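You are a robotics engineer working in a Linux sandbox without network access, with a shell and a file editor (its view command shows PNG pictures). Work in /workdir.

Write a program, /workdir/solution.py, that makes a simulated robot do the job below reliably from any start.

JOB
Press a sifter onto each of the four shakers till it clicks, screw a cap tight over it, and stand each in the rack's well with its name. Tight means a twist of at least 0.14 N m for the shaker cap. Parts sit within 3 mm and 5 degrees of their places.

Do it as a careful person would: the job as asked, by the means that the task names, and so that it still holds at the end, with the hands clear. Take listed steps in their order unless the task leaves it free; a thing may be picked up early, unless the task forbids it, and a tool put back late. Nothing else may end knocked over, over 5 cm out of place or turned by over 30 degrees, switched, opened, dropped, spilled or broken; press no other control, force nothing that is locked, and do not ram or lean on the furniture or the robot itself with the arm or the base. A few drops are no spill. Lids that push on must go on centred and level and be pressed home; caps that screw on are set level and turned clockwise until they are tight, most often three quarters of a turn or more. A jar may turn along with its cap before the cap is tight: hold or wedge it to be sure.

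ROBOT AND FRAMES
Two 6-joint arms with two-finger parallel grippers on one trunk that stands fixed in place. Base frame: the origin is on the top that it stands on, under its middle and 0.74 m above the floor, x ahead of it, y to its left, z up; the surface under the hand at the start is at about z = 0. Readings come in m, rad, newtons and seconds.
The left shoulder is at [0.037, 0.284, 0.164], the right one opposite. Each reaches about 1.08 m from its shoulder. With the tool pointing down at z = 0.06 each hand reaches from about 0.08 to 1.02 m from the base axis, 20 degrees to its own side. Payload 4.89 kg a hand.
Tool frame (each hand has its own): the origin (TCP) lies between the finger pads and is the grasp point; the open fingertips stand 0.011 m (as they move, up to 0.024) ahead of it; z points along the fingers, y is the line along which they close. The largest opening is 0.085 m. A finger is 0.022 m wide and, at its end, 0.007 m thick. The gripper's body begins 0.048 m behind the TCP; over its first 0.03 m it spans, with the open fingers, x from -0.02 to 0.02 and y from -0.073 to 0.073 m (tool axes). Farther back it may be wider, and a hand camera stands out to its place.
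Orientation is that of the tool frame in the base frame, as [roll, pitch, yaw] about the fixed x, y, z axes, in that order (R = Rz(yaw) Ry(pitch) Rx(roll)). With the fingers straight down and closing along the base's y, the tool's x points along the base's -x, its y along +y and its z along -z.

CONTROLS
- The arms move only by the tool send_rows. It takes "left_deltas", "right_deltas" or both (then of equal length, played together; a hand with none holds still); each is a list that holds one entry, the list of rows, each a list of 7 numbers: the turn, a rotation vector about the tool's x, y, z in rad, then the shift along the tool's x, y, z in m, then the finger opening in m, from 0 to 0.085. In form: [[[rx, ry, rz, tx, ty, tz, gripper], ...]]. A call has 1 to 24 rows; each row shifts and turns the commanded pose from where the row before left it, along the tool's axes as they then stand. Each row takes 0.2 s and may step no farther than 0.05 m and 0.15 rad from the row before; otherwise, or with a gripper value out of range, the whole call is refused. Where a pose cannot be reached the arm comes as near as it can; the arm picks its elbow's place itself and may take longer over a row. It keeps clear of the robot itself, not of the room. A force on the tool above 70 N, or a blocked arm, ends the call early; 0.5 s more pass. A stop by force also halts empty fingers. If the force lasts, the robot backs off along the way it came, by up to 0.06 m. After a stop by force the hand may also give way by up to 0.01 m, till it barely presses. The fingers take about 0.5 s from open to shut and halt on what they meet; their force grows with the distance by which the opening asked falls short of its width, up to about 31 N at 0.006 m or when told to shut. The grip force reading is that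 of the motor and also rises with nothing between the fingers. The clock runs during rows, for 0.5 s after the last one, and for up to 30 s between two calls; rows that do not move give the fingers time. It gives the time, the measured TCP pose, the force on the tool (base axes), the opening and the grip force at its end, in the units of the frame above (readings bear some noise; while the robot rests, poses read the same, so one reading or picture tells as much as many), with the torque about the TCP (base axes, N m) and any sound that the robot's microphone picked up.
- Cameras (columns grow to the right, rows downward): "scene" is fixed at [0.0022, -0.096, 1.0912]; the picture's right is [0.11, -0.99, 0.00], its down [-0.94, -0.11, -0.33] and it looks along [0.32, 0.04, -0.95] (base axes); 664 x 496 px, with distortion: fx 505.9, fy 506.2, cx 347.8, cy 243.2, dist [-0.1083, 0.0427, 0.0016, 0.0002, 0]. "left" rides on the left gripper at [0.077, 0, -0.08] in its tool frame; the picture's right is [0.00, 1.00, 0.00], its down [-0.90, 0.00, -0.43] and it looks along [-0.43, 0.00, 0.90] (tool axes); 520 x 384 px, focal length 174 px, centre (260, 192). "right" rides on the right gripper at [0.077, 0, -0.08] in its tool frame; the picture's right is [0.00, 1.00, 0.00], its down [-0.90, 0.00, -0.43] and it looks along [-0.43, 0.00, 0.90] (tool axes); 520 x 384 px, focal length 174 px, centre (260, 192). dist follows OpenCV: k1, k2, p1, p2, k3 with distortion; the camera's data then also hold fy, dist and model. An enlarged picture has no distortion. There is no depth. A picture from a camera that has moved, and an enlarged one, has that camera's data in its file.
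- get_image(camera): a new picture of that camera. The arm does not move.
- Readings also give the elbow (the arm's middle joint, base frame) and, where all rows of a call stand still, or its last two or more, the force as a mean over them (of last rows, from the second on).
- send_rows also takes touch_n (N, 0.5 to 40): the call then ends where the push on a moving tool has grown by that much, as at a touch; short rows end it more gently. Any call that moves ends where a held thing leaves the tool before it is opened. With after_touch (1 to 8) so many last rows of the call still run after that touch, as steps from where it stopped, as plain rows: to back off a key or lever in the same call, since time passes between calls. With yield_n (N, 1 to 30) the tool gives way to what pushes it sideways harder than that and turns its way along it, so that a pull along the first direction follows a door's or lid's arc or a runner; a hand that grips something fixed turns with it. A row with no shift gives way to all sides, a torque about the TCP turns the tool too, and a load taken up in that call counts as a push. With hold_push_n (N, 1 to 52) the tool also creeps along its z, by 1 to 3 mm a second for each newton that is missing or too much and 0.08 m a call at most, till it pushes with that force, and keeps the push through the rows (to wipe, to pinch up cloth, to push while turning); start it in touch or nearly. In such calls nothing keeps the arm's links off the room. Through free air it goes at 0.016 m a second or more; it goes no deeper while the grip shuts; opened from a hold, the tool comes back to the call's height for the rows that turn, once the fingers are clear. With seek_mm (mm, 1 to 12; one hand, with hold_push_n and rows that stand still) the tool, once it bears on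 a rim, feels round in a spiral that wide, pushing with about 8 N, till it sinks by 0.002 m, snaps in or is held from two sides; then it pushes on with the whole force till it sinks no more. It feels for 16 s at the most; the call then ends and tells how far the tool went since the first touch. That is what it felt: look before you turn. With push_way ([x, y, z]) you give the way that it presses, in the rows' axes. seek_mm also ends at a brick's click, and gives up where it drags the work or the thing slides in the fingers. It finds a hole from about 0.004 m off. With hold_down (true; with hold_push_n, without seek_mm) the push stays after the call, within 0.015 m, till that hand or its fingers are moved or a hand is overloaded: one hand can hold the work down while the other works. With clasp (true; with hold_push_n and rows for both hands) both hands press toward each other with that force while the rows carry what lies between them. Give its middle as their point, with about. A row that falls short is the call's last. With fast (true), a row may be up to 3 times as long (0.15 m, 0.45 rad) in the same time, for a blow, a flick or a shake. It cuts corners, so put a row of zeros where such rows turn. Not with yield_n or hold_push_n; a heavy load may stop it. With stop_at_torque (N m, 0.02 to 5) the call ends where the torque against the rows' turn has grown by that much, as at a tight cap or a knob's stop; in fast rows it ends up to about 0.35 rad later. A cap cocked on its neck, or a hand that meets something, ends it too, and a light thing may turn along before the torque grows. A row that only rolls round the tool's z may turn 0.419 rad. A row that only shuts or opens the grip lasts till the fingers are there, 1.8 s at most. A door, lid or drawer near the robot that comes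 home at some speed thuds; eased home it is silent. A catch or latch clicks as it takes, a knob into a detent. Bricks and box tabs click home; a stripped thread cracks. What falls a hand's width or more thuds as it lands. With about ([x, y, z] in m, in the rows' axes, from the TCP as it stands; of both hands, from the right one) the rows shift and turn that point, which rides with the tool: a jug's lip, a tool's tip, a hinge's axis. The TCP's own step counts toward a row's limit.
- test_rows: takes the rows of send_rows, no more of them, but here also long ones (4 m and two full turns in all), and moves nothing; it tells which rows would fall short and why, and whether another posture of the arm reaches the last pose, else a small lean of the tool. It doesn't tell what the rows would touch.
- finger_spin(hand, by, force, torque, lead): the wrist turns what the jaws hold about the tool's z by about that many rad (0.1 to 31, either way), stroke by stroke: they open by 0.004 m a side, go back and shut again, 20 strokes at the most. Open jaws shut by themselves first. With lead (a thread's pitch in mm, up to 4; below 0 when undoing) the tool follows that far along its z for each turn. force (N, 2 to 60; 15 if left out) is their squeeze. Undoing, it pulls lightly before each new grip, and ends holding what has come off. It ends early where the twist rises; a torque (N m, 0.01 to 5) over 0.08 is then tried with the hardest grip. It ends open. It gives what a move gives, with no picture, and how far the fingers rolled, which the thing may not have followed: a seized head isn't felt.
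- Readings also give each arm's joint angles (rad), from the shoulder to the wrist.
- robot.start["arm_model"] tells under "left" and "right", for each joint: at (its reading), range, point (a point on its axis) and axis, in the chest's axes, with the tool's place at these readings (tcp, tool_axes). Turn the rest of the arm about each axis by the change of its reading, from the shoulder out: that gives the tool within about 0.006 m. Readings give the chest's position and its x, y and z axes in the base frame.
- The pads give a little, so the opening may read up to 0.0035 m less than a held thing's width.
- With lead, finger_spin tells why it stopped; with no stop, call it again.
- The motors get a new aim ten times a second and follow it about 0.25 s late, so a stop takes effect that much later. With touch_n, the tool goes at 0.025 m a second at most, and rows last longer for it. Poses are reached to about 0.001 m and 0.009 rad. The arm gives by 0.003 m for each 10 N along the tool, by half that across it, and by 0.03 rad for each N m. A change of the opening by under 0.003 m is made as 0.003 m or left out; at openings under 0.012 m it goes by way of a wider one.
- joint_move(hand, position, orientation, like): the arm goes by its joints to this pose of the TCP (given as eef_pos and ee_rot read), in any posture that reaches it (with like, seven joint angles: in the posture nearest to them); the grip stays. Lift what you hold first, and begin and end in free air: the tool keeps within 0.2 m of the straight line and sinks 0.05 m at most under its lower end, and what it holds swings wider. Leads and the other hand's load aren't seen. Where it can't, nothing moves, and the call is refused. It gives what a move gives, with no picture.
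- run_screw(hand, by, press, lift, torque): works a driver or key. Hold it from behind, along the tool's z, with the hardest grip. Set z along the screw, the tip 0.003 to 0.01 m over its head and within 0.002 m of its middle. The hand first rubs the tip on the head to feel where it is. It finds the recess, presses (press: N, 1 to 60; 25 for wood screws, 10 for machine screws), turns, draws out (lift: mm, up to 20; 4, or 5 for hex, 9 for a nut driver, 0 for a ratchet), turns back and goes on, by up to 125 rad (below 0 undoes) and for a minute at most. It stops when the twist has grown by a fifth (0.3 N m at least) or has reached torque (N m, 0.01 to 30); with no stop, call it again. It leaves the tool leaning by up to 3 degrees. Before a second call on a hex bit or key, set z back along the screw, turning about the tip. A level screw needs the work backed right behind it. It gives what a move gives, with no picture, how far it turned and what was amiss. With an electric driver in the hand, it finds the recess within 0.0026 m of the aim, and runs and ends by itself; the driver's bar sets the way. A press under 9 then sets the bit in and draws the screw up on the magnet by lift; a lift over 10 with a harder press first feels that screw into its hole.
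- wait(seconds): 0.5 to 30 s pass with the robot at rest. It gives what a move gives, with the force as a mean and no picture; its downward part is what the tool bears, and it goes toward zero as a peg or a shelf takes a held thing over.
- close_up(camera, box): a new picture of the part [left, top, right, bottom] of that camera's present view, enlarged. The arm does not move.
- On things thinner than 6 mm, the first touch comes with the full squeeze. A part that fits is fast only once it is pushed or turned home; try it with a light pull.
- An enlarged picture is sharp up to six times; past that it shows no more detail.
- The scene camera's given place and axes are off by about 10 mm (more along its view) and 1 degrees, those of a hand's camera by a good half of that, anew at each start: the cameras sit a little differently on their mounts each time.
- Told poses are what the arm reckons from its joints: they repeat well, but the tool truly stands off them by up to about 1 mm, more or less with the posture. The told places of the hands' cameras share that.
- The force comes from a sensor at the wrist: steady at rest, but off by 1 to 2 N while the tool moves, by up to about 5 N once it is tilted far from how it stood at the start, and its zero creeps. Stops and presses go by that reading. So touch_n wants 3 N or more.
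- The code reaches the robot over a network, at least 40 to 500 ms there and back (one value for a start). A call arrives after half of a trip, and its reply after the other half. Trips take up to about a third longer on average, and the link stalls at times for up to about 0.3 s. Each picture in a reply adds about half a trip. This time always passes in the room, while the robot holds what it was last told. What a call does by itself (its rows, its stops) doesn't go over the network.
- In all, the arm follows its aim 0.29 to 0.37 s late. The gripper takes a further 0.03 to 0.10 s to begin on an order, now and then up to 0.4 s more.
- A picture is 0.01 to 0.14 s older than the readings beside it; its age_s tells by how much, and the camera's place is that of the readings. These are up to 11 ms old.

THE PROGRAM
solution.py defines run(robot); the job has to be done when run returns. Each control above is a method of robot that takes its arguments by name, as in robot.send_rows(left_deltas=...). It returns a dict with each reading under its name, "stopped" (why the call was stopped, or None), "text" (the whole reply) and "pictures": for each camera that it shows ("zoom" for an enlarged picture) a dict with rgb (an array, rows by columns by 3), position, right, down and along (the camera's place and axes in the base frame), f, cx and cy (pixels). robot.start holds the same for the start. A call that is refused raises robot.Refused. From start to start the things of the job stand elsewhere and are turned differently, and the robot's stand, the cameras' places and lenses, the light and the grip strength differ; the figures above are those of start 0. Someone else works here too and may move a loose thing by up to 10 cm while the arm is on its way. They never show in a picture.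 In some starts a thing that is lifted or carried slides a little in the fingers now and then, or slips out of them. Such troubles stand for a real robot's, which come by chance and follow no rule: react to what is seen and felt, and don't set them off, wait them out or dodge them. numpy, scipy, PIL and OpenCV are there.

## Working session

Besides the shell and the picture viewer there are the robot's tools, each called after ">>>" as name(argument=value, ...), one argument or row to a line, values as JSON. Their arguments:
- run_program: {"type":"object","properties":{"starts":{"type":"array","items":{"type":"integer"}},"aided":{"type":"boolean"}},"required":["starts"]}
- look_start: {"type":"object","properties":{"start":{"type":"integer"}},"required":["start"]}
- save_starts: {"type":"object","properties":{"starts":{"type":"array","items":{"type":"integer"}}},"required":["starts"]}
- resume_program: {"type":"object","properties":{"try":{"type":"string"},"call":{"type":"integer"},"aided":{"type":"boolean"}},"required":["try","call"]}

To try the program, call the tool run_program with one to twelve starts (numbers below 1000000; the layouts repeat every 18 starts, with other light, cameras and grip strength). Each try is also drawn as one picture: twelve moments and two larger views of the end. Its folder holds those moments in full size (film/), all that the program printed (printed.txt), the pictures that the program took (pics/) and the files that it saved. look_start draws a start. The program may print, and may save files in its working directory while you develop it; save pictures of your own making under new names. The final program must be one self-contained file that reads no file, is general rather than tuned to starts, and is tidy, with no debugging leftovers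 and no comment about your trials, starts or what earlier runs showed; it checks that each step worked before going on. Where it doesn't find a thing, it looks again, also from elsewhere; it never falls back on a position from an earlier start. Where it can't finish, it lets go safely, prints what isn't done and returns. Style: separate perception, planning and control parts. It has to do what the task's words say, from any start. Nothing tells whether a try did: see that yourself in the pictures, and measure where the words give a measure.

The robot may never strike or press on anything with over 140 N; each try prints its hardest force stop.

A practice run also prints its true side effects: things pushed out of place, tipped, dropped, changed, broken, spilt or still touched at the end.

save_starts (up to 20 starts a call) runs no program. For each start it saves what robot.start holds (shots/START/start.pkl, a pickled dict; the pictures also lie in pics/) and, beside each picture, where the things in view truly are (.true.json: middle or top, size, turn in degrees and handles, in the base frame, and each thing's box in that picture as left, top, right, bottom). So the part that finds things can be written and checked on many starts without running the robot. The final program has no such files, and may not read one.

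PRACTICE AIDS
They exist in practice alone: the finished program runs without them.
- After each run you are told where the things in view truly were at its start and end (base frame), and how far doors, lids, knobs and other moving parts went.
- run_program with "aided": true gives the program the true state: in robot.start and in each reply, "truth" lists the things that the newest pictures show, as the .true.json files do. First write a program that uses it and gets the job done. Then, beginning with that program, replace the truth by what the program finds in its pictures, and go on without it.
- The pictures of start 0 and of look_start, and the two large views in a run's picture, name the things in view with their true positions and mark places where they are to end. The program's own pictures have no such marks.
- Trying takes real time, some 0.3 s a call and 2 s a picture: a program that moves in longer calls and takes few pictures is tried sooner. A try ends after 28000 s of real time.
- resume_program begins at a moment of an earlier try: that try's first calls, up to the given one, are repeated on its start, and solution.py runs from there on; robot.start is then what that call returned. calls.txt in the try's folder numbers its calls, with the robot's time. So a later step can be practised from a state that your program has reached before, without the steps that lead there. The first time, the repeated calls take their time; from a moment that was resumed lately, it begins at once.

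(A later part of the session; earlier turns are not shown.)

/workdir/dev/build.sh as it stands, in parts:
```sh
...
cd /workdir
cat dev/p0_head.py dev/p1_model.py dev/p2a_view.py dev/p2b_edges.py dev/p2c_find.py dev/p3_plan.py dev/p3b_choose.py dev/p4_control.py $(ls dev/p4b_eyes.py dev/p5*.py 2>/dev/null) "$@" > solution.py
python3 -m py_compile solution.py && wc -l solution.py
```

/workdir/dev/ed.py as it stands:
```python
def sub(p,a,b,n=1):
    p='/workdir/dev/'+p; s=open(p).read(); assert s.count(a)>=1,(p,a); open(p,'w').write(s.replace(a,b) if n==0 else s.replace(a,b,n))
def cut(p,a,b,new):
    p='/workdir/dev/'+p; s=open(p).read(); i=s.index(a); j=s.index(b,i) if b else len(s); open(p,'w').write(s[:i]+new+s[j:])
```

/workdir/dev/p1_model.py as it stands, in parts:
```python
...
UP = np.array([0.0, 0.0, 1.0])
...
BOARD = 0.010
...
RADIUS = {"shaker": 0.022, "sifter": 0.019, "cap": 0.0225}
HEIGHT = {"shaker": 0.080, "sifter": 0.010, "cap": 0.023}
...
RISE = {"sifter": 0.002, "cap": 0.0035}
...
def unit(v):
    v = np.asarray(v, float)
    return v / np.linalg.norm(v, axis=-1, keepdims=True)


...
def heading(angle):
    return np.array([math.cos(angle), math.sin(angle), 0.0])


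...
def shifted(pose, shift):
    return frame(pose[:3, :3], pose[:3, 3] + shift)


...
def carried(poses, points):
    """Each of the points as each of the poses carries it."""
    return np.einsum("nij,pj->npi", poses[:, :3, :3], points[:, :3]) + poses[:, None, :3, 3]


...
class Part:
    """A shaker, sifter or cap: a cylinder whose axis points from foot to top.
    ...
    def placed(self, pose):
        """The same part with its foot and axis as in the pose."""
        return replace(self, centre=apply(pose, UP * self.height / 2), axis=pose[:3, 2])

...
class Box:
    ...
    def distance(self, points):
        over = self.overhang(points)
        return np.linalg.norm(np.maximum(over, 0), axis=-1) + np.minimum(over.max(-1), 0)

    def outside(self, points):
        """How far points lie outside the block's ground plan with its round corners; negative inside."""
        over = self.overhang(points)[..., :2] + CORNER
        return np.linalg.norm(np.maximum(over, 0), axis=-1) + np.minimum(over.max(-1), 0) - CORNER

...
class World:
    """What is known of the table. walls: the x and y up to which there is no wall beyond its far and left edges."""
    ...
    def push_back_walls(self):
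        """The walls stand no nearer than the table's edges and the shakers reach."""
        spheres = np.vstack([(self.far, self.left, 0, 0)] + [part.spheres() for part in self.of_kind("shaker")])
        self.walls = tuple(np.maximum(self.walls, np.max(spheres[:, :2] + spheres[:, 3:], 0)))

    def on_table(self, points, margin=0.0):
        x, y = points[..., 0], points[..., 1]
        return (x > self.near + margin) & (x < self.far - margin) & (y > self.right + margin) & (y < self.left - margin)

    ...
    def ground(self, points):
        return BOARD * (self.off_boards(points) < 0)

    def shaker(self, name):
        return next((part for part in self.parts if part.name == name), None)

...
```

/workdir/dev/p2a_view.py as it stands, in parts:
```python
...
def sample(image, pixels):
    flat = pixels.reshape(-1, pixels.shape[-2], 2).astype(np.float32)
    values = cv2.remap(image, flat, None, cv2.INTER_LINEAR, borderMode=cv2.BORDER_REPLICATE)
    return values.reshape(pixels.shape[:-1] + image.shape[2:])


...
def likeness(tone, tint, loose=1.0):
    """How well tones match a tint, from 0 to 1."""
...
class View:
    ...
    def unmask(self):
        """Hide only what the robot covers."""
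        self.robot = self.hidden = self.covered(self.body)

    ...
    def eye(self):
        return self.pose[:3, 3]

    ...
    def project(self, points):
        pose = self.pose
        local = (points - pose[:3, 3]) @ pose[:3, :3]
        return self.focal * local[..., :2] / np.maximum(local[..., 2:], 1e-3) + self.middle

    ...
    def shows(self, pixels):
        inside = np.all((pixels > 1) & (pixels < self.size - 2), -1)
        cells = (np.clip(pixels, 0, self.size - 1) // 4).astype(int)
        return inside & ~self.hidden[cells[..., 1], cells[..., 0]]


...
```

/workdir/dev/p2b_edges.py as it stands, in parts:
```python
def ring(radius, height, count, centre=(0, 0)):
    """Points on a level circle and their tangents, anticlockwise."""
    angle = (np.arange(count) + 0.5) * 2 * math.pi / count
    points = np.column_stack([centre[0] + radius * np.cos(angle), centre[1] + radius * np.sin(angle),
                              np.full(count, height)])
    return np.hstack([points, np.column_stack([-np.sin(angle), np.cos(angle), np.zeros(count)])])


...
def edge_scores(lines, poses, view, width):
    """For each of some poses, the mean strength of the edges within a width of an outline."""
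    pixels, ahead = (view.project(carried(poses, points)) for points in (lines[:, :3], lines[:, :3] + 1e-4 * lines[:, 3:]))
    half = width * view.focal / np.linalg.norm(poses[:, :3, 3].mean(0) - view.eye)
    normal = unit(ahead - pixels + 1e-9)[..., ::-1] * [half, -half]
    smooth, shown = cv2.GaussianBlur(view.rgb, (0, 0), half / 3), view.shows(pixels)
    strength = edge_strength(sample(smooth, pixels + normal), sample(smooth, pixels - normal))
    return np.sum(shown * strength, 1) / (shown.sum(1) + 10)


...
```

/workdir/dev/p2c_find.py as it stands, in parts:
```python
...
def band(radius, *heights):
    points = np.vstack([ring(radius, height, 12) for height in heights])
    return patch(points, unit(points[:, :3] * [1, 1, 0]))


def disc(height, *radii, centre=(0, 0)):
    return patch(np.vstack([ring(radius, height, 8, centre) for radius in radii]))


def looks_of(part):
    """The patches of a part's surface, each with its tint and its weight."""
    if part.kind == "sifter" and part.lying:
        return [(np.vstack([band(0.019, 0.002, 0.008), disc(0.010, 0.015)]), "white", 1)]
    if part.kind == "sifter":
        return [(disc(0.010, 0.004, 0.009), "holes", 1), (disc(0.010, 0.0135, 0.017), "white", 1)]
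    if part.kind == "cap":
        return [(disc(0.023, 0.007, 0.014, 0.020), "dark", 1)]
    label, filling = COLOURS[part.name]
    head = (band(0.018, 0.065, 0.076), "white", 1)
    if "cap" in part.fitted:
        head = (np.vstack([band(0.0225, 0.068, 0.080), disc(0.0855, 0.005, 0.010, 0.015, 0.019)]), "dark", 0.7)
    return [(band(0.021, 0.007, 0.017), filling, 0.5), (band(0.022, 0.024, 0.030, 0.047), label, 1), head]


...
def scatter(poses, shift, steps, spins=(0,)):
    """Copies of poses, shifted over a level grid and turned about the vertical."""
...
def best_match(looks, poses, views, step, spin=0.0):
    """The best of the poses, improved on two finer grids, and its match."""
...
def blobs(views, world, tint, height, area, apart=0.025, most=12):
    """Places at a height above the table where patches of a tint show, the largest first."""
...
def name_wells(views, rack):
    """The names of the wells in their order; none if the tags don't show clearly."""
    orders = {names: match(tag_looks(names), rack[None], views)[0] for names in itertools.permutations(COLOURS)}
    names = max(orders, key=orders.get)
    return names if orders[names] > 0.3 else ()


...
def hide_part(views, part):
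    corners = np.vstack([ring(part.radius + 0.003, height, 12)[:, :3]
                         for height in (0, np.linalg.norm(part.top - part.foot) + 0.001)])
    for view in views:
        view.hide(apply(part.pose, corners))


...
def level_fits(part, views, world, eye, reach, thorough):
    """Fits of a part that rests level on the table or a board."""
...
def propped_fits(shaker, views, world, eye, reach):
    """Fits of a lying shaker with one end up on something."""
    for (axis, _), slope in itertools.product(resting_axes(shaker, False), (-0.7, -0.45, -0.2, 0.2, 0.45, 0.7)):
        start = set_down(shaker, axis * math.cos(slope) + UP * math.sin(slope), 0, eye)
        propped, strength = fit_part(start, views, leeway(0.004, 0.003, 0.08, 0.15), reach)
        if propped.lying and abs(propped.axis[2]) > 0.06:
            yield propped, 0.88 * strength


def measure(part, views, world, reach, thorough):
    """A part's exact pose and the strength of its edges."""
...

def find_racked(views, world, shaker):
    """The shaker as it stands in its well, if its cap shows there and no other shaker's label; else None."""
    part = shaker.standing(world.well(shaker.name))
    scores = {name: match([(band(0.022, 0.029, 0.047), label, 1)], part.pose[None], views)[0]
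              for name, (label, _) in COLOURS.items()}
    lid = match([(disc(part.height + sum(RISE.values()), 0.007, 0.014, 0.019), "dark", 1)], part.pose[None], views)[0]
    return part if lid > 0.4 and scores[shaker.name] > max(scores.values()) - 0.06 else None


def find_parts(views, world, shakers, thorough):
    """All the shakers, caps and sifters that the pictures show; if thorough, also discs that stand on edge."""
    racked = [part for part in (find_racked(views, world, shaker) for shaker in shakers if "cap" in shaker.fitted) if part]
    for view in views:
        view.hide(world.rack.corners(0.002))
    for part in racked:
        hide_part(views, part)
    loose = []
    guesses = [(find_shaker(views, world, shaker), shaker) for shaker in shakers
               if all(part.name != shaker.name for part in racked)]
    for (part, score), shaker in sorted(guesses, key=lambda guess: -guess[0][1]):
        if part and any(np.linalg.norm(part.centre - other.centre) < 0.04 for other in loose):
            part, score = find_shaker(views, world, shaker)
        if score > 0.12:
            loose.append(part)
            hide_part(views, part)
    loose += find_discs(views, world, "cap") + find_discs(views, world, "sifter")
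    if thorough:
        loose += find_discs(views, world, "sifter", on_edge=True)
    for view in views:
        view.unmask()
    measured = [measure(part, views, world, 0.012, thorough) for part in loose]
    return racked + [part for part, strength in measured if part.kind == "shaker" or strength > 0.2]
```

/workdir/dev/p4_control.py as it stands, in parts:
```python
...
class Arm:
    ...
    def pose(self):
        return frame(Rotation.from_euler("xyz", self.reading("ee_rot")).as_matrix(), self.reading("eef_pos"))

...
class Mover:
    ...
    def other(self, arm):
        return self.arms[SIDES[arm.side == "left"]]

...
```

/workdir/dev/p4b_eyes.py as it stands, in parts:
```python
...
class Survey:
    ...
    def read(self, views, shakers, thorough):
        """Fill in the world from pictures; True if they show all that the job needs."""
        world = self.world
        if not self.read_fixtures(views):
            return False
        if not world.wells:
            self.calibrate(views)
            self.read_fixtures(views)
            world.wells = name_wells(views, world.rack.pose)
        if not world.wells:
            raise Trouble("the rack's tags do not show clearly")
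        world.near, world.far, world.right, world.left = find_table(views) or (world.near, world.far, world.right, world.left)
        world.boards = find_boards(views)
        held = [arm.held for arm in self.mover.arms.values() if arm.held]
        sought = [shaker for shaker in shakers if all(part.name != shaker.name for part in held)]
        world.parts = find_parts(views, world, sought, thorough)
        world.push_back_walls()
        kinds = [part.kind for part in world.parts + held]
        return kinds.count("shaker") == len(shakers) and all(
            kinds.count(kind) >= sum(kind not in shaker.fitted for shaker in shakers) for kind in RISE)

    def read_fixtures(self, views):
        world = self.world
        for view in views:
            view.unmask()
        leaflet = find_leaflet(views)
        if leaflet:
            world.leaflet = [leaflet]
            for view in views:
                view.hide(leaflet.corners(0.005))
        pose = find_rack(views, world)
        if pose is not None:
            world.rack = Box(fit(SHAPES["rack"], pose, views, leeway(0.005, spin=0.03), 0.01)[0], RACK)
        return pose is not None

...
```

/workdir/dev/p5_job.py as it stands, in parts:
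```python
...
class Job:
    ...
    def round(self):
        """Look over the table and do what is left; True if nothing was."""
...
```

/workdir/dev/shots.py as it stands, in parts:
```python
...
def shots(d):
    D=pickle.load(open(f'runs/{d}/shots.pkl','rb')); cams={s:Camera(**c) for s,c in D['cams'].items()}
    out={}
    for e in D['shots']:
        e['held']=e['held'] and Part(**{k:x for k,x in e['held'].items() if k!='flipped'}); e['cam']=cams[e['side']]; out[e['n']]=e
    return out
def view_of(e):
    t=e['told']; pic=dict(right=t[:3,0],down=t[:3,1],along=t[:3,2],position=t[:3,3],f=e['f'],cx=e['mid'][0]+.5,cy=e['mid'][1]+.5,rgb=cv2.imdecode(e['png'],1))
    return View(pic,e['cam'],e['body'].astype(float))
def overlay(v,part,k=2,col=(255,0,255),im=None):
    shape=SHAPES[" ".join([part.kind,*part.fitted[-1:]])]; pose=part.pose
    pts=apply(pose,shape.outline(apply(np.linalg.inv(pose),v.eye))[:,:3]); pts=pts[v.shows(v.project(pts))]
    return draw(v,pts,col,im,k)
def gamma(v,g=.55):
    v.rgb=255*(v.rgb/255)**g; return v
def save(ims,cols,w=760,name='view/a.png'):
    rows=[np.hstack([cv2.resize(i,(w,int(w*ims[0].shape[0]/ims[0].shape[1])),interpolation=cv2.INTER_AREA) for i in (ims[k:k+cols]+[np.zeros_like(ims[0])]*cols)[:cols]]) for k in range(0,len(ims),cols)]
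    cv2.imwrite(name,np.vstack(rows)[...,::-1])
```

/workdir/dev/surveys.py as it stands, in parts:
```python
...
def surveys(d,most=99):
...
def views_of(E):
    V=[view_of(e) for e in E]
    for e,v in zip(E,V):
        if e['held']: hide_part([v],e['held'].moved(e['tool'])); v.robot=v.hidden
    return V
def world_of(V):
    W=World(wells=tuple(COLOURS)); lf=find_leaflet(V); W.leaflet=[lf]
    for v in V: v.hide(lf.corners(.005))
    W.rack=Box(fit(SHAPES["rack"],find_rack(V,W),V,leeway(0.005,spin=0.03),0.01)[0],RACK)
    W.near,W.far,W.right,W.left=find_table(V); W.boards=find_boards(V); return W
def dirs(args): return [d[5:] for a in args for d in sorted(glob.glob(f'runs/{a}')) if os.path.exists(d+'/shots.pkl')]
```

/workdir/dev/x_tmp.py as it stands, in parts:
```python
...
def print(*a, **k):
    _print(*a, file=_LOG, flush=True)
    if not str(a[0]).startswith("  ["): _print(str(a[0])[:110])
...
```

```bash
cd /workdir; cat dev/p2a_view.py; cat dev/surveys.py; grep -n "survey" runs/028_start86/log.txt runs/028_start91/log.txt | cut -c1-330
```

```text
# ============================================================================
# Perception
# ============================================================================

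# Surfaces as log brightness, red over green and blue over green, relative to the table's wood: mean and spread.
TINTS = {
    "wood": ((0, 0, 0), (1.0, 0.06, 0.08)),
    "board": ((0.1, -0.30, 0.09), (1.0, 0.07, 0.08)),
    "well": ((-0.55, -0.02, 0.09), (0.45, 0.10, 0.12)),
    "white": ((0.45, -0.19, 0.22), (0.5, 0.07, 0.11)),
    "dark": ((-0.6, -0.18, 0.25), (0.6, 0.09, 0.12)),
    "blue": ((-0.1, -0.43, 0.56), (1.0, 0.17, 0.20)),
    "purple": ((-0.1, -0.01, 0.64), (1.0, 0.12, 0.24)),
    "red": ((-0.2, 0.54, 0.12), (1.0, 0.38, 0.14)),
    "brown": ((-0.25, 0.12, -0.17), (0.6, 0.07, 0.10)),
    "cream": ((0.1, -0.11, 0), (0.7, 0.07, 0.08)),
    "grey": ((-0.3, -0.12, 0.15), (0.5, 0.08, 0.09)),
}
# Label and filling of each shaker; the rack's tags have the labels' colours.
COLOURS = {"salt": ("blue", "white"), "pepper": ("brown", "grey"),
           "garlic": ("purple", "cream"), "cayenne": ("red", "red")}


@dataclass
class Camera:
    """A hand camera: how it sits off its told place, and how the table's wood looks to it."""

    error: np.ndarray = field(default_factory=lambda: np.zeros(6))
    wood: np.ndarray = None


def nudge(change):
    return frame(turn(change[3:]), change[:3])


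def sample(image, pixels):
    flat = pixels.reshape(-1, pixels.shape[-2], 2).astype(np.float32)
    values = cv2.remap(image, flat, None, cv2.INTER_LINEAR, borderMode=cv2.BORDER_REPLICATE)
    return values.reshape(pixels.shape[:-1] + image.shape[2:])


def tone_of(rgb):
    level = np.log(rgb + 6)
    return np.stack([level.mean(-1), level[..., 0] - level[..., 1], level[..., 2] - level[..., 1]], -1)


def likeness(tone, tint, loose=1.0):
    """How well tones match a tint, from 0 to 1."""
    if tint == "holes":
        return tone[..., 3]
    if tint == "tag":
        return np.max([likeness(tone, label) for label in ("blue", "purple", "red")], 0)
    mean, spread = np.float32(TINTS[tint])
    return 1 / (1 + np.sum(np.square((tone[..., :3] - mean) / (spread * loose)), -1) ** 3)


class View:
    """One picture of a hand camera. Its masks have one cell for 4 by 4 pixels."""

    def __init__(self, picture, camera, body):
        self.camera = camera
        self.told = frame(np.column_stack([picture[key] for key in ("right", "down", "along")]), picture["position"])
        self.focal, self.middle = picture["f"], np.array([picture["cx"], picture["cy"]]) - 0.5
        self.rgb = picture["rgb"].astype(np.float32)
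        self.size = np.array(self.rgb.shape[1::-1])
        self.cells = np.stack(np.meshgrid(*(np.arange(1.5, size, 4) for size in self.size)), -1)
        self.body = body
        self.unmask()

    def unmask(self):
        """Hide only what the robot covers."""
        self.robot = self.hidden = self.covered(self.body)

    @property
    def pose(self):
        return self.told @ nudge(self.camera.error)

    @property
    def eye(self):
        return self.pose[:3, 3]

    def tone(self):
        """Tones with the colour cast and the shadows taken out; the fourth channel marks small holes in white."""
        rgb = cv2.GaussianBlur(self.rgb, (0, 0), 0.8)
        tone = tone_of(rgb) - self.camera.wood
        sunlit_wood = (rgb[..., 0] > 250) & (rgb[..., 2] < rgb[..., 1] - 30)
        tone[sunlit_wood] = tone[sunlit_wood] * [1, 0, 0]
        coarse = sample(tone, self.cells)
        light, known = np.zeros_like(coarse), np.zeros_like(coarse)
        for tint in ("wood", "board"):
            ground = (likeness(coarse, tint, 1.8) > 0.5) & ~self.robot
            light[ground], known[ground] = coarse[ground] - TINTS[tint][0], 1
        blur = 0.025 * self.focal / self.eye[2] / 4
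        light, known = (ndimage.gaussian_filter(layer, (blur, blur, 0)) for layer in (light, known))
        tone -= cv2.resize(light / (known + 0.04), tuple(self.size))
        width = 2 * round(0.0045 * self.focal / self.eye[2]) + 1
        sharp = tone_of(self.rgb)[..., 0]
        closed = cv2.morphologyEx(sharp, cv2.MORPH_CLOSE, cv2.getStructuringElement(cv2.MORPH_ELLIPSE, (width, width)))
        pits = np.clip((closed - sharp - 0.08) / 0.15, 0, 1) * likeness(cv2.blur(tone, (width, width)), "white", 1.2)
        return np.dstack([tone, np.clip(cv2.blur(pits, (width, width)) * 12, 0, 1)]).astype(np.float32)

    def project(self, points):
        pose = self.pose
        local = (points - pose[:3, 3]) @ pose[:3, :3]
        return self.focal * local[..., :2] / np.maximum(local[..., 2:], 1e-3) + self.middle

    def rays(self, pixels):
        flat = (pixels - self.middle) / self.focal
        return unit(np.concatenate([flat, np.ones_like(flat[..., :1])], -1)) @ self.pose[:3, :3].T

    def at_height(self, pixels, height):
        rays = self.rays(pixels)
        return self.eye + rays * (height - self.eye[2]) / np.minimum(rays[..., 2:], -1e-3)

    def covered(self, spheres):
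        offset = spheres[:, :3] - self.eye
        distance = np.linalg.norm(offset, axis=1)
        apart = distance > spheres[:, 3] + 0.004
        edge = np.sqrt(1 - (spheres[apart, 3] / distance[apart]) ** 2)
        return (self.rays(self.cells) @ unit(offset[apart]).T > edge).any(-1)

    def hide(self, corners):
        """Mask out a convex thing, given by points round it."""
        pose = self.pose
        corners = np.linspace(corners[:, None], corners[None], 9).reshape(-1, 3)
        corners = corners[(corners - pose[:3, 3]) @ pose[:3, 2] > 0.02]
        if len(corners) > 2:
            hull = cv2.convexHull(np.rint((self.project(corners) - 1.5) / 4).astype(np.int32))
            self.hidden = cv2.fillConvexPoly(self.hidden.astype(np.uint8), hull, 1) > 0

    def shows(self, pixels):
        inside = np.all((pixels > 1) & (pixels < self.size - 2), -1)
        cells = (np.clip(pixels, 0, self.size - 1) // 4).astype(int)
        return inside & ~self.hidden[cells[..., 1], cells[..., 0]]


def wood_tone(views):
    """The commonest warm tone on the table."""
    tones = []
    for view in views:
        ground = view.at_height(view.cells, 0)
        middle = (np.abs(ground[..., 0] - 0.25) < 0.25) & (np.abs(ground[..., 1]) < 0.5) & ~view.robot
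        tones.append(tone_of(sample(view.rgb, view.cells))[middle])
    tones = np.vstack(tones)
    warmth = tones[:, 1] - tones[:, 2]
    wood = np.median(tones[warmth > np.median(warmth)], 0)
    for _ in range(3):
        wood = np.median(tones[likeness(tones - wood, "wood") > 0.3], 0)
    return wood
# all logged surveys: surveys(d) yields (call, entries, fitted, held)
exec(open('dev/shots.py').read())
import re,types
from multiprocessing import Pool
def surveys(d,most=99):
    S=shots(d); fitted={n:() for n in COLOURS}; lo=0; cur=None; seen=set()
    for l in open(f'runs/{d}/log.txt'):
        if m:=re.match(r'\s+\[(\d+) t\d+\] == round',l): lo=int(m[1])
        if m:=re.match(r'\s+\[\d+ t\d+\] == (start_cap) (\w+)',l): fitted[m[2]]=('sifter',); cur=m[2]
        if cur and re.match(r'\s+\[\d+ t\d+\] screw 5',l): fitted[cur]=('sifter','cap'); cur=None
        if (m:=re.match(r'\s+\[(\d+) t\d+\] survey',l)) and int(m[1]) not in seen:
            seen.add(int(m[1]))
            if len(seen)>most: return
            E=[e for n,e in S.items() if lo<n<=int(m[1]) and e['tool'][2,3]>.2]
            if len(E)>=16: yield int(m[1]),E,dict(fitted)
def views_of(E):
    V=[view_of(e) for e in E]
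    for e,v in zip(E,V):
        if e['held']: hide_part([v],e['held'].moved(e['tool'])); v.robot=v.hidden
    return V
def world_of(V):
    W=World(wells=tuple(COLOURS)); lf=find_leaflet(V); W.leaflet=[lf]
    for v in V: v.hide(lf.corners(.005))
    W.rack=Box(fit(SHAPES["rack"],find_rack(V,W),V,leeway(0.005,spin=0.03),0.01)[0],RACK)
    W.near,W.far,W.right,W.left=find_table(V); W.boards=find_boards(V); return W
def dirs(args): return [d[5:] for a in args for d in sorted(glob.glob(f'runs/{a}')) if os.path.exists(d+'/shots.pkl')]
runs/028_start86/log.txt:4:  [53 t88] survey True  16 boards 2 table 0.73 0.68 cay(0.202,0.321) garL(0.369,-0.469) pepL(0.471,0.559) sal(0.526,-0.356) cap(0.284,0.526) cap(0.186,-0.198) cap(0.252,0.400) cap(0.206,-0.355) sif(0.446,-0.152) sif(0.144,0.171) sif(0.275,0.206) sif(0.178,0.487) cpu 30
runs/028_start91/log.txt:4:  [51 t78] survey True  16 boards 2 table 0.72 0.58 cayL(0.325,0.475) pepL(0.189,0.331) gar(0.200,-0.116) sal(0.194,-0.258) cap(0.400,-0.279) cap(0.312,-0.254) cap(0.454,-0.012) cap(0.202,0.232) sif(0.326,0.159) sif(0.593,-0.340) sif(0.197,-0.477) sif(0.189,0.141) cpu 33
```

```bash
cd /workdir; cat > /tmp/a.py <<'E'
exec(open('dev/shots.py').read())
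ims=[]
for d,ns,c,yaw in (('028_start86',(424,426,428,437),(.470,.560,.022),3),('028_start91',(266,268),(.189,.330,.022),-107)):
    S=shots(d)
    for n in ns:
        if n not in S: print('no',n); continue
        v=view_of(S[n]); im=gamma(view_of(S[n])).rgb.astype(np.uint8).copy()
        px=v.project(np.array(c)); cv2.circle(im,tuple(int(x) for x in px),4,(255,0,255),-1)
        im[cv2.resize(v.hidden.astype(np.uint8),tuple(v.size))>0,1]//=2
        ims.append(im); print(d,n,v.eye.round(3),v.pose[:3,2].round(2))
save(ims,3,520)
E
python3 /tmp/a.py
```

```text
028_start86 424 [0.484 0.417 0.18 ] [-0.04  0.7  -0.71]
028_start86 426 [0.485 0.444 0.198] [-0.05  0.53 -0.85]
028_start86 428 [0.473 0.437 0.193] [ 0.01  0.56 -0.83]
028_start86 437 [0.222 0.116 0.125] [-0.25 -0.93 -0.25]
028_start91 266 [0.324 0.29  0.189] [-0.66  0.21 -0.72]
028_start91 268 [0.343 0.285 0.184] [-0.7   0.22 -0.68]
```

View /workdir/view/a.png

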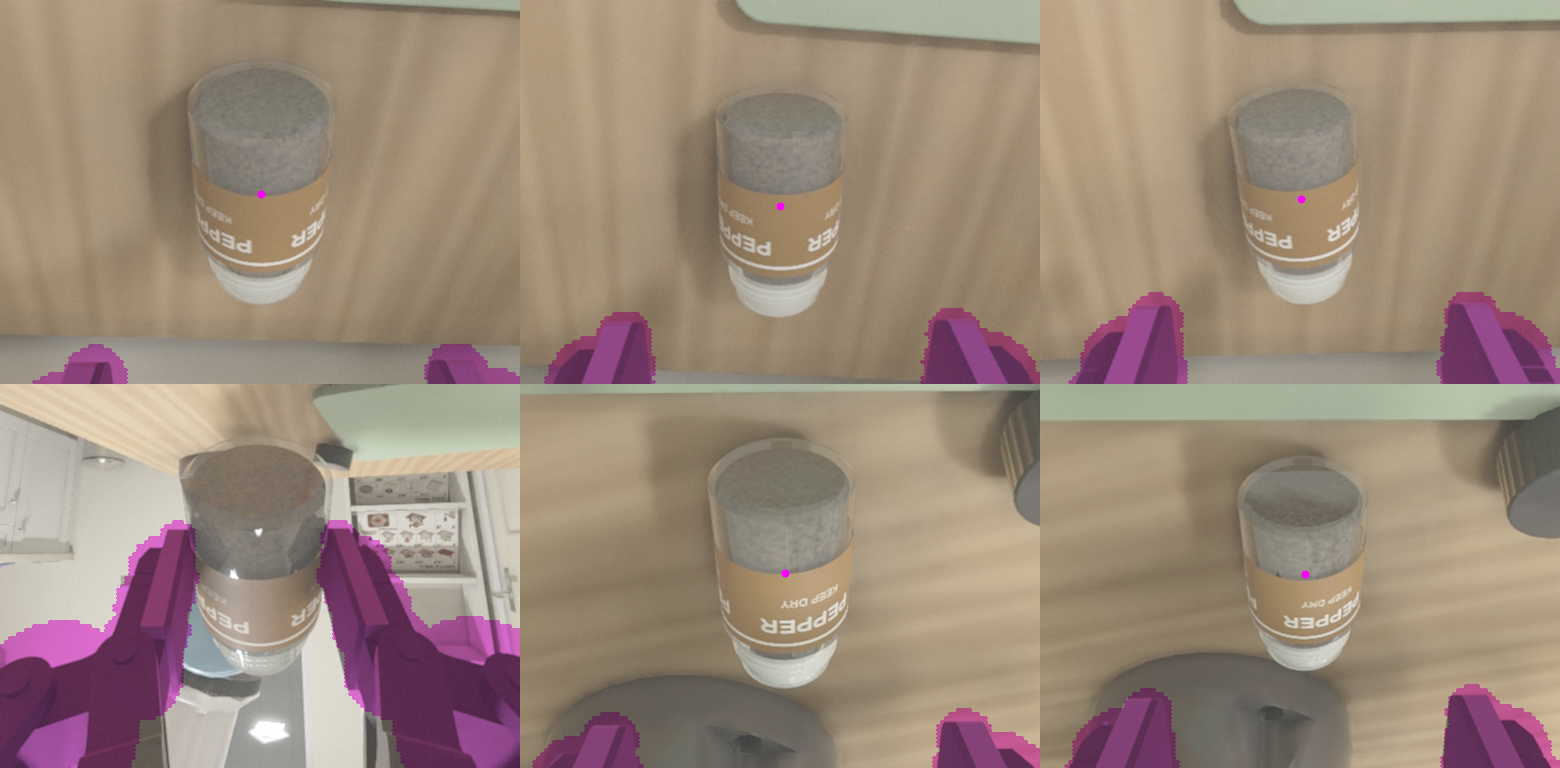

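```bash
cd /workdir; cat > /tmp/a.py <<'E'
exec(open('dev/surveys.py').read())
n,E,f=next(surveys('028_start92'))
S=shots('028_start92'); E=[e for k,e in S.items() if k<=80 and e['tool'][2,3]>.2]
V=views_of(E); W=world_of(V)
print([ (b.pose[:2,3].round(3), round(math.degrees(math.atan2(b.pose[1,0],b.pose[0,0])))) for b in W.boards])
c=np.array([.229,-.506,.018]); ims=[]
for e,v in zip(E,V):
    v.unmask()
    px=v.project(c+UP*.01)
    if v.shows(px):
        t=sample(v.tone,v.project(c+UP*.011+ring(.008,0,8)[:,:3])).mean(0)
        print(e['n'],e['side'],t.round(2),likeness(t,'dark').round(2), sample(v.rgb,v.project(c+UP*.011+ring(.008,0,8)[:,:3])).mean(0).round())
        im=v.rgb.astype(np.uint8).copy(); cv2.circle(im,tuple(int(x) for x in px),30,(255,0,255),1); ims.append(im)
save(ims[:6],3,520)
E
python3 /tmp/a.py
```

```text
[(array([ 0.31 , -0.859]), -1), (array([0.35 , 0.264]), 82), (array([ 0.347, -0.361]), 99)]
17 right [ 0.26 -0.17  0.2   0.01] 0.08 [103. 101.  95.]
20 right [ 0.03 -0.17  0.23  0.02] 0.4 [100.  97.  92.]
23 right [ 0.19 -0.14  0.2   0.  ] 0.11 [147. 143. 135.]
26 right [ 0.42 -0.14  0.2   0.09] 0.03 [177. 173. 163.]
67 right [ 0.04 -0.17  0.22  0.05] 0.35 [104. 102.  97.]
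```

View /workdir/view/a.png

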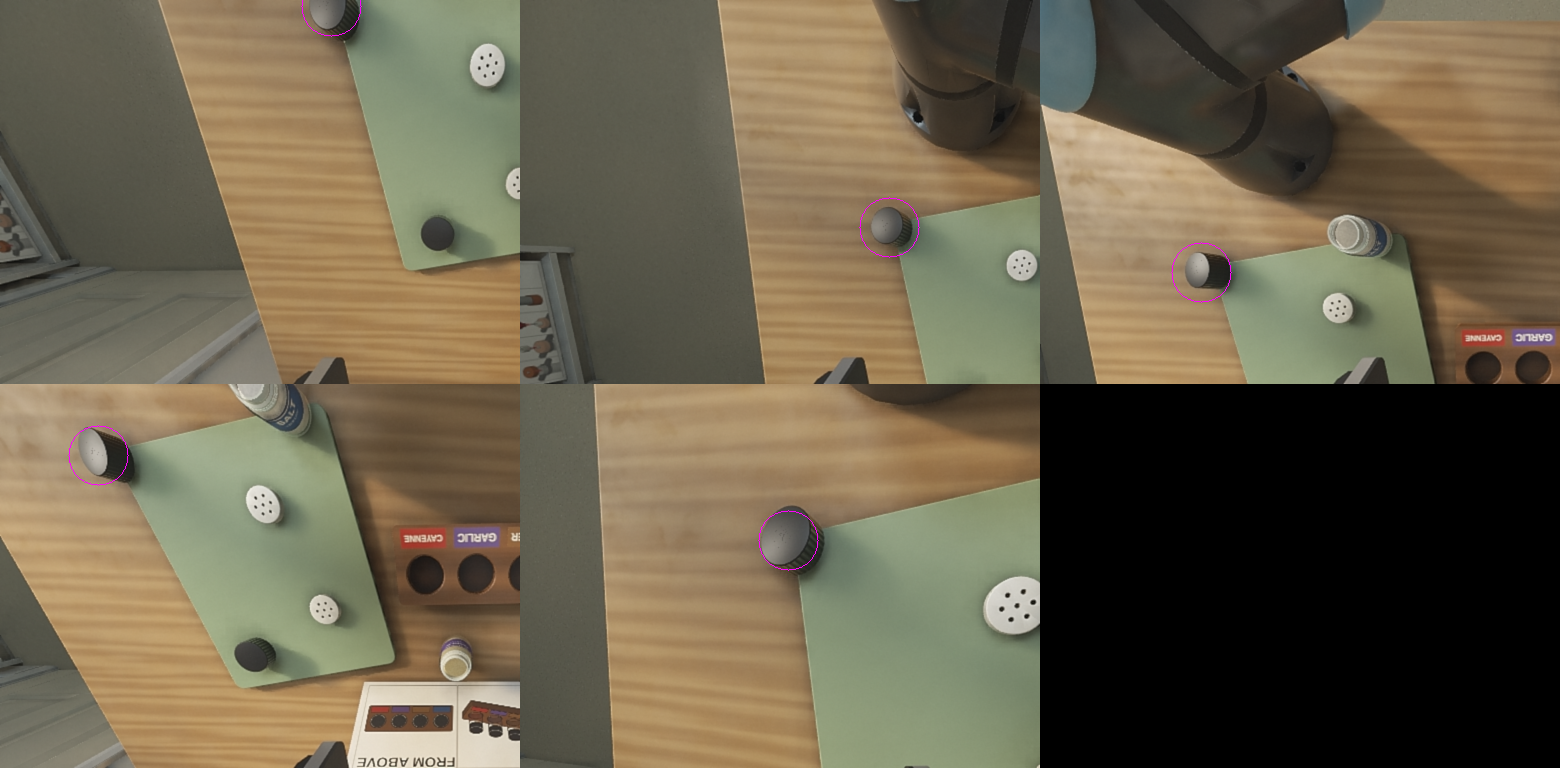

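```bash
cd /workdir; ls runs/028_start91; cat > /tmp/a.py <<'E'
exec(open('dev/shots.py').read())
ims=[]
for d,n,c,ax in (('028_start86',426,(.470,.560,.022),heading(math.radians(93))),('028_start91',266,(.189,.330,.022),heading(math.radians(163)))):
    S=shots(d); v=view_of(S[n]); W=World()
    p=Part('shaker',np.array(c),ax,'pepper')
    print([(f.centre.round(4),f.axis.round(2),round(s,2)) for f,s in level_fits(p,[v],W,v.eye,.008,False)])
    p=max(level_fits(p,[v],W,v.eye,.008,False),key=lambda r:r[1])[0]
    best=[]
    for r in np.arange(.017,.0235,.0005):
        for h in np.arange(0,.008,.0005):
            best.append((edge_scores(ring(r,h,64),p.pose[None],v,.0004)[0].round(2),round(r,4),round(h,4)))
    print([tuple(map(float,b)) for b in sorted(best)[::-1][:6]])
    ims.append(overlay(v,p))
save(ims,2,760)
E
python3 /tmp/a.py
```

```text
calls.txt
film
film.png
log.txt
moves.txt
pics
printed.txt
shots.pkl
solution.py
[(array([0.4705, 0.5601, 0.0215]), array([-0.06,  1.  , -0.01]), 0.47), (array([0.4705, 0.5613, 0.0225]), array([ 0.04, -1.  ,  0.01]), 0.2)]
[(0.26, 0.0185, 0.0025), (0.25, 0.018, 0.0025), (0.24, 0.02, 0.0035), (0.24, 0.0195, 0.003), (0.23, 0.0205, 0.004), (0.23, 0.0185, 0.002)]
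[(array([0.1886, 0.3312, 0.0217]), array([-0.96,  0.29, -0.01]), 0.5), (array([0.191 , 0.3309, 0.0224]), array([ 0.98, -0.22,  0.  ]), 0.19)]
[(0.28, 0.0185, 0.002), (0.26, 0.02, 0.0035), (0.25, 0.021, 0.0), (0.25, 0.0205, 0.004), (0.25, 0.0195, 0.003), (0.25, 0.019, 0.0025)]
```

View /workdir/view/a.png

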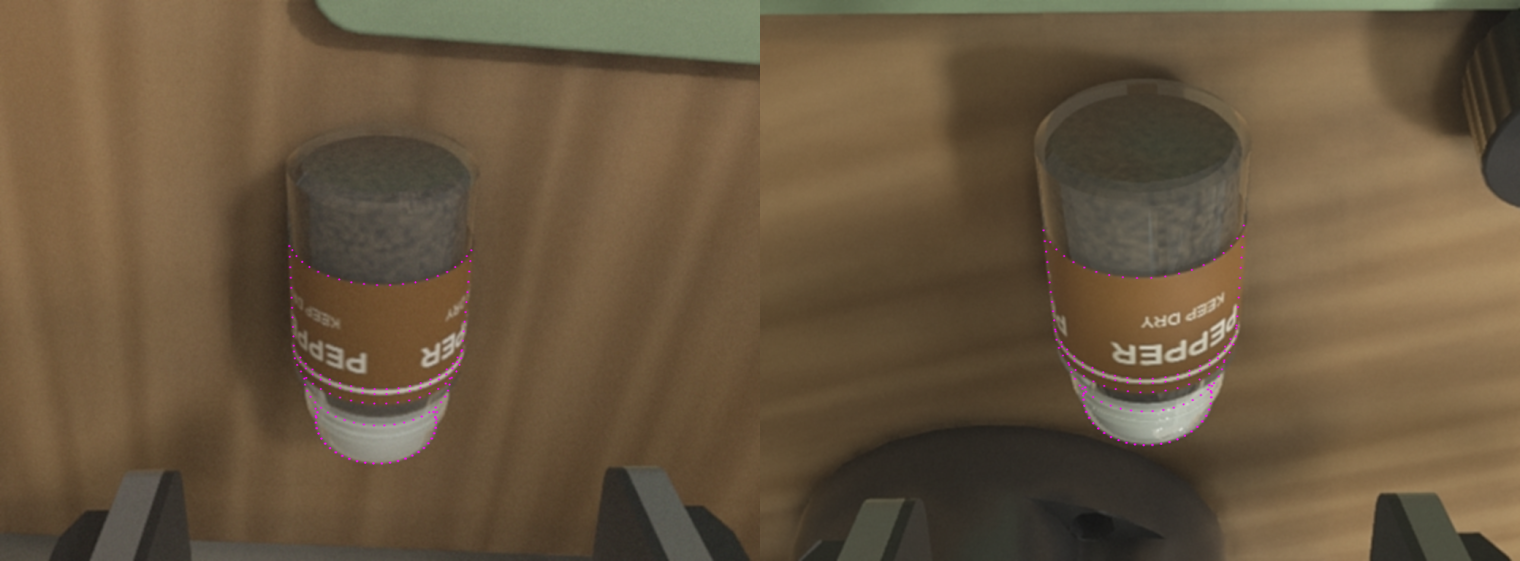

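```bash
cd /workdir; python3 - <<'E'
exec(open('/workdir/dev/ed.py').read())
sub('p1_model.py','''    def shaker(self, name):
        return next(''','''    def props(self, shaker):
        """Whether the raised half of a slanting shaker bears on the rack or on a board."""
        line = shaker.centre + np.outer(np.linspace(0, 0.04, 9), shaker.axis * np.sign(shaker.axis[2]))
        return any(box.distance(line).min() < shaker.radius + 0.004 for box in [self.rack, *self.boards] if box)

    def shaker(self, name):
        return next(''')
sub('p2c_find.py','''    """Fits of a lying shaker with one end up on something."""''','''    """Fits of a lying shaker with one end up on something; seen end on, too little of it shows to tell."""''')
sub('p2c_find.py','''        if propped.lying and abs(propped.axis[2]) > 0.06:
            yield propped, 0.88 * strength''','''        end_on = all(abs(propped.axis @ unit(view.eye - propped.centre)) > 0.8 for view in views)
        if propped.lying and abs(propped.axis[2]) > 0.06 and world.props(propped) and not end_on:
            yield propped, 0.88 * strength''')
sub('p2b_edges.py','''    pixels, ahead = (view.project(carried(poses, points))''','''    if not len(lines):
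        return np.zeros(len(poses))
    pixels, ahead = (view.project(carried(poses, points))''')
E
sed -n '/^def find_discs/,/^def find_racked/p' dev/p2c_find.py | head -5; cat dev/t_survey.py; cat dev/lab.py | head -30
```

```text
def find_discs(views, world, kind, on_edge=False):
    """The sifters or the caps in the pictures, the clearest first."""
    models = [Part(kind, UP * HEIGHT[kind] / 2, UP)]
    if on_edge:
        models = [Part(kind, UP * RADIUS[kind], heading(yaw)) for yaw in np.arange(12) * math.pi / 6]
# replay the surveys of logged runs: t_survey.py thorough(0/1) RUN...
exec(open('dev/shots.py').read())
exec(open('dev/p4b_eyes.py').read())
import re,types
from multiprocessing import Pool
TH=bool(int(sys.argv[1]))
def job(d):
    S=shots(d); out=[]; fitted={n:() for n in COLOURS}; wells=(); k=0; lo=0
    for l in open(f'runs/{d}/log.txt'):
        if m:=re.match(r'\s+\[(\d+) t\d+\] == round',l): lo=int(m[1])
        if m:=re.match(r'\s+\[\d+ t\d+\] == (start_cap) (\w+)',l): fitted[m[2]]=('sifter',); cur=m[2]
        if re.match(r'\s+\[\d+ t\d+\] == tighten',l): fitted[cur]=('sifter','cap')
        if m:=re.match(r'\s+\[(\d+) t\d+\] survey',l):
            k+=1
            if k>4 or d=="018_start3": break
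            E=[e for n,e in S.items() if lo<n<=int(m[1]) and e['tool'][2,3]>.2]; V=[view_of(e) for e in E]
            held=[e['held'] for e in E if e['held']][:1]
            for e,v in zip(E,V):
                if e['held']: hide_part([v],e['held'].moved(e['tool'])); v.robot=v.hidden
            W=World(wells=tuple(COLOURS)); arms={i:types.SimpleNamespace(held=h) for i,h in enumerate(held)}
            sv=Survey(types.SimpleNamespace(world=W),types.SimpleNamespace(arms=arms),None); t=time.time()
            ok=sv.read(V,[Part('shaker',np.zeros(3),UP,n,f) for n,f in fitted.items()],TH); wells=W.wells
            T=[t for e in E for t in e['truth'] if t['size'][0]<.1]; bad=''
            for p in W.parts:
                c=[t for t in T if tpart(t).label==p.label]
                if not c: bad+=f' ?{p.label}'; continue
                t0=min(c,key=lambda t:np.linalg.norm(p.centre-t['centre'])); er=np.linalg.norm(p.centre-t0['centre'])
                if er>.008 or p.lying!=(60<t0['tilt']<120): bad+=f" {p.label}{'L'*p.lying}{p.centre.round(3).tolist()} off {er*1000:.0f}"
            out.append(f"{d[1:]} {m[1]} v{len(V)} {'ok' if ok else 'INCOMPLETE '+' '.join(p.label[:3] for p in W.parts)}{bad}")
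    return out
with Pool(2) as P: R=sum(P.map(job,[d[5:] for a in sys.argv[2:] for d in sorted(glob.glob(f'runs/{a}'))],1),[])
print('\n'.join(r for r in R if not r.endswith(' ok')),f'\n{len(R)} surveys')
import sys,glob,pickle,os,time
os.chdir('/workdir')
for f in ['p0_head','p1_model','p2a_view','p2b_edges','p2c_find','p3_plan']:
    if os.path.exists(f'dev/{f}.py'): exec(compile(open(f'dev/{f}.py').read(),f,'exec'))
exec(open('dev/exp_common.py').read().split('def show')[0])
from data import load,sheet
KIN={s:Kinematics(s,MODEL[s],np.array([0,0,0.164])) for s in SIDES}
DIRS=sorted(glob.glob('runs/01[0-2]_*'),key=lambda d:int(d.split('start')[1]))
def dirof(n): return glob.glob(f'runs/01[0-2]_start{n}')[0]
def tpart(t):
    kind={'sifter':'sifter','shaker cap':'cap'}.get(t['name'],'shaker')
    return Part(kind,np.array(t['centre'],float),UP.copy(),t['name'].split()[0] if kind=='shaker' else '')
def draw(view,pts,col=(255,0,255),im=None,k=1):
    im=cv2.resize(view.rgb.astype(np.uint8),None,fx=k,fy=k,interpolation=cv2.INTER_CUBIC) if im is None else im
    for u in view.project(np.reshape(pts,(-1,3))):
        if np.abs(u).max()<3000: cv2.circle(im,tuple(int(round((c*k+(k-1)/2)*16)) for c in u),12,col,-1,cv2.LINE_AA,4)
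    return im
def body(e):
    out=[]
    for s in SIDES:
        pose,links=KIN[s].forward(e['joints'][s]); h=hand_spheres(0.085)
        out.append(np.column_stack([apply(pose[0],h[:,:3]),h[:,3]+0.002]))
        for (a,b),r in zip(links[0],Kinematics.LINK_RADII):
            n=2+int(np.linalg.norm(b-a)/0.03); out.append(np.column_stack([np.linspace(a,b,n),np.full(n,r+0.01)]))
    for (a,b),r in zip(POLE,POLE_RADII):
        n=2+int(np.linalg.norm(b-a)/0.02); out.append(np.column_stack([np.linspace(a,b,n),np.full(n,r+0.008)]))
    return np.vstack(out)
def getset(d,cal=True):
    log,things=load(d)
    cams={s:Camera() for s in SIDES}
```

```bash
cd /workdir; python3 - <<'E'
exec(open('/workdir/dev/ed.py').read())
sub('p2a_view.py','''    "blue": (''','''    "plain": ((0, -0.18, 0.23), (1.6, 0.08, 0.11)),
    "blue": (''')
sub('p2c_find.py','''    if part.kind == "sifter" and part.lying:
        return [(np.vstack([band(0.019, 0.002, 0.008), disc(0.010, 0.015)]), "white", 1)]
''','')
cut('p2c_find.py','def find_discs(','def find_racked(','''def in_the_open(part, world, others):
    """Whether there is room on the table for a sifter or cap where it seems to be."""
    return (world.on_table(part.centre) and world.leaflet[0].distance(part.centre) > 0.005
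            and world.rack.outside(part.centre) > 0.003
            and all(np.linalg.norm(part.centre - other.centre) > 0.03 for other in others))


def match_near(looks, models, place, views, world):
    """The best match of one of some sifters or caps on the ground near a place, and its score."""
    starts = scatter([shifted(model.pose, place) for model in models], 0.025, 11)
    starts[:, 2, 3] += world.ground(starts[:, :3, 3])
    pose, score = best_match(looks, starts, views, 0.005)
    return models[0].placed(pose), score


def find_discs(views, world, kind):
    """The sifters or the caps that their colours show, the clearest first."""
    model, found = Part(kind, UP * HEIGHT[kind] / 2, UP), []
    tint, area = ("dark", 0.0003) if kind == "cap" else ("holes", 0.00008)
    for _ in range(2):
        results = [match_near(looks_of(model), [model], place, views, world)
                   for place in blobs(views, world, tint, model.height + BOARD / 2, area, apart=0.015)]
        for part, score in sorted(results, key=lambda result: -result[1]):
            if score > 0.4 and in_the_open(part, world, found):
                found.append(part)
                hide_part(views, part)
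    return found


def find_strays(views, world, kinds):
    """Sifters or caps that stand on edge or lie in glare: colourless patches whose edges fit one of the kinds."""
    found = []
    for place in blobs(views, world, "plain", 0.025, 0.00015, apart=0.015):
        fits = [(None, 0.0)]
        for kind in kinds:
            radius, height = RADIUS[kind], HEIGHT[kind]
            looks = [(np.vstack([band(radius, 0.2 * height, 0.8 * height), disc(height, 0.8 * radius)]), "plain", 1)]
            on_edge = [Part(kind, UP * radius, heading(yaw)) for yaw in np.arange(12) * math.pi / 6]
            part, score = match_near(looks, [Part(kind, UP * height / 2, UP), *on_edge], place, views, world)
            if score > 0.4 and in_the_open(part, world, found):
                fits.append(measure(part, views, world, 0.012, thorough=True))
        part, strength = max(fits, key=lambda result: result[1])
        if strength > 0.25:
            found.append(part)
            hide_part(views, part)
    return found


''')
cut('p2c_find.py','def find_parts(','    racked = [part','''def lacking(parts, shakers):
    """The kinds of fitting of which there are fewer among the parts than the shakers need."""
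    return [kind for kind in RISE
            if sum(part.kind == kind for part in parts) < sum(kind not in shaker.fitted for shaker in shakers)]


def find_parts(views, world, shakers, held, thorough):
    """All the shakers, caps and sifters that the pictures show on the table; if thorough, also those that look unusual."""
    sought = [shaker for shaker in shakers if all(part.name != shaker.name for part in held)]
''')
sub('p2c_find.py','for shaker in shakers if "cap" in shaker.fitted) if part]','for shaker in sought if "cap" in shaker.fitted) if part]')
sub('p2c_find.py','''shaker) for shaker in shakers
               if all(part.name''','''shaker) for shaker in sought
               if all(part.name''')
sub('p2c_find.py','''    if thorough:
        loose += find_discs(views, world, "sifter", on_edge=True)
''','''    if thorough:
        loose += find_strays(views, world, lacking(loose + held, shakers))
''')
cut('p4b_eyes.py','        sought = [shaker','    def read_fixtures','''        world.parts = find_parts(views, world, shakers, held, thorough)
        world.push_back_walls()
        parts = world.parts + held
        return sum(part.kind == "shaker" for part in parts) == len(shakers) and not lacking(parts, shakers)

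''')
E
cat > dev/t_stray.py <<'E'
# strays that the thorough search finds after the usual one (both kinds forced)
exec(open('dev/surveys.py').read())
def job(d):
    out=[]
    for n,E,f in surveys(d,int(sys.argv[1])):
        V=views_of(E); W=world_of(V); W.wells=name_wells(V,W.rack.pose) or W.wells
        got=[]; old=globals()['find_strays']
        def spy(views,world,kinds):
            t=time.time(); r=old(views,world,list(RISE)); got.extend(measure(p,[v for v in views],world,.002,True) if 0 else p for p in r); got.append(f'{kinds} {time.time()-t:.0f}s'); return r
        globals()['find_strays']=spy
        P=find_parts(V,W,[Part('shaker',np.zeros(3),UP,k,x) for k,x in f.items()],[e['held'] for e in E if e['held']][:1],True)
        globals()['find_strays']=old
        out.append(f"{d} {n} {len(P)} "+' '.join(p if isinstance(p,str) else f"{p.label}{p.centre.round(3).tolist()}t{p.tilt:.2f}" for p in got))
    return out
with Pool(2) as P: print('\n'.join(sum(P.map(job,dirs(sys.argv[2:]),1),[])))
E
time python3 dev/t_stray.py 3 028_start92 018_start3 '028_start8[2-5]'
```

```text
028_start92 50 12 
028_start92 80 11 
028_start92 470 5 
018_start3 52 12 
018_start3 184 13 
018_start3 215 12 
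028_start82 52 12 
028_start82 185 10 
028_start82 615 4 
028_start83 52 12 
028_start83 182 10 
028_start83 572 4 
028_start84 50 12 
028_start84 602 4 
028_start85 53 12 
028_start85 126 11 
028_start85 579 4 
real	3m32.661s
user	6m43.464s
sys	0m1.166s
```

```bash
cd /workdir; sed -i "s/globals()\['find_strays'\]/vars(sys.modules['lab'])['find_strays']/g" dev/t_stray.py; time python3 dev/t_stray.py 3 028_start92 018_start3 '028_start8[2-5]'
```

```text
028_start92 50 12 cap[0.228, -0.506, 0.018]t0.35 ['cap'] 17s
028_start92 80 11 ['cap'] 9s
028_start92 470 6 cap[0.228, -0.505, 0.019]t0.35 [] 14s
018_start3 52 12 [] 4s
018_start3 184 14 cap[0.345, -0.27, 0.032]t1.55 [] 17s
018_start3 215 12 [] 17s
028_start82 52 12 [] 3s
028_start82 185 10 [] 4s
028_start82 615 4 [] 3s
028_start83 52 12 [] 5s
028_start83 182 10 [] 6s
028_start83 572 4 [] 6s
028_start84 50 12 [] 5s
028_start84 602 4 [] 4s
028_start85 53 12 [] 3s
028_start85 126 11 [] 3s
028_start85 579 4 [] 4s
real	4m20.267s
user	8m14.592s
sys	0m1.123s
```

```bash
cd /workdir; cat > /tmp/a.py <<'E'
exec(open('dev/surveys.py').read())
L=vars(sys.modules['lab'])
for d,want in (('028_start92',80),('018_start3',184),('018_start3',215)):
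  for n,E,f in surveys(d,3):
    if n!=want: continue
    V=views_of(E); W=world_of(V); print(d,n,np.round([W.near,W.far,W.right,W.left],2),len(W.boards))
    T={tuple(np.round(t['centre'],2)):t for e in E for t in e['truth'] if t['size'][0]<.1 and t['tilt']>40}
    print([(t['name'],t['centre'],t['tilt']) for t in T.values()])
    old,om=L['match_near'],L['measure']; on=[0]
    def spy(looks,models,place,views,world):
        r=old(looks,models,place,views,world)
        if len(models)>1: on[0]=1; print('  ',models[0].kind,place.round(3),r[0].centre.round(3),round(r[1],2))
        return r
    def spm(part,*a,**k):
        r=om(part,*a,**k)
        if on[0] and k: print('      fit',r[0].centre.round(3),round(r[0].tilt,2),round(r[1],2))
        return r
    L['match_near'],L['measure']=spy,spm
    P=find_parts(V,W,[Part('shaker',np.zeros(3),UP,k,x) for k,x in f.items()],[],True)
    print([(p.label,p.centre.round(3).tolist()) for p in P if p.lying])
    L['match_near'],L['measure']=old,om
E
python3 /tmp/a.py
```

```text
028_start92 80 [-0.06  0.73 -0.69  0.58] 3
[]
   cap [0.374 0.576 0.   ] [0.398 0.578 0.022] 0.99
   cap [0.387 0.587 0.   ] [0.41  0.577 0.022] 0.99
   cap [ 0.382 -0.699  0.   ] [ 0.357 -0.681  0.022] 0.57
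      fit [ 0.358 -0.69   0.012] 0.0 0.1
   cap [0.211 0.584 0.   ] [0.239 0.591 0.022] 0.77
   cap [0.249 0.575 0.   ] [0.279 0.591 0.022] 0.92
   cap [0.414 0.585 0.   ] [0.43  0.604 0.012] 1.0
   cap [-0.056  0.241  0.   ] [-0.078  0.258  0.022] 0.96
   cap [0.738 0.436 0.   ] [0.729 0.463 0.022] 0.91
      fit [0.74  0.467 0.012] 0.0 0.14
   cap [0.585 0.564 0.   ] [0.615 0.589 0.022] 0.98
   cap [ 0.554 -0.693  0.   ] [ 0.569 -0.718  0.022] 1.0
   cap [0.293 0.582 0.   ] [0.314 0.576 0.022] 0.96
   cap [ 0.738 -0.37   0.   ] [ 0.745 -0.385  0.022] 0.97
[('pepper shaker', [0.568, 0.268, 0.021])]
018_start3 184 [-0.06  0.73 -0.59  0.68] 2
[('shaker cap', [0.308, -0.011, 0.321], 90), ('shaker cap', [0.347, -0.081, 0.321], 90)]
[]
018_start3 215 [-0.06  0.73 -0.59  0.68] 2
[('shaker cap', [0.308, -0.011, 0.321], 90), ('shaker cap', [0.347, -0.081, 0.321], 90)]
[]
```

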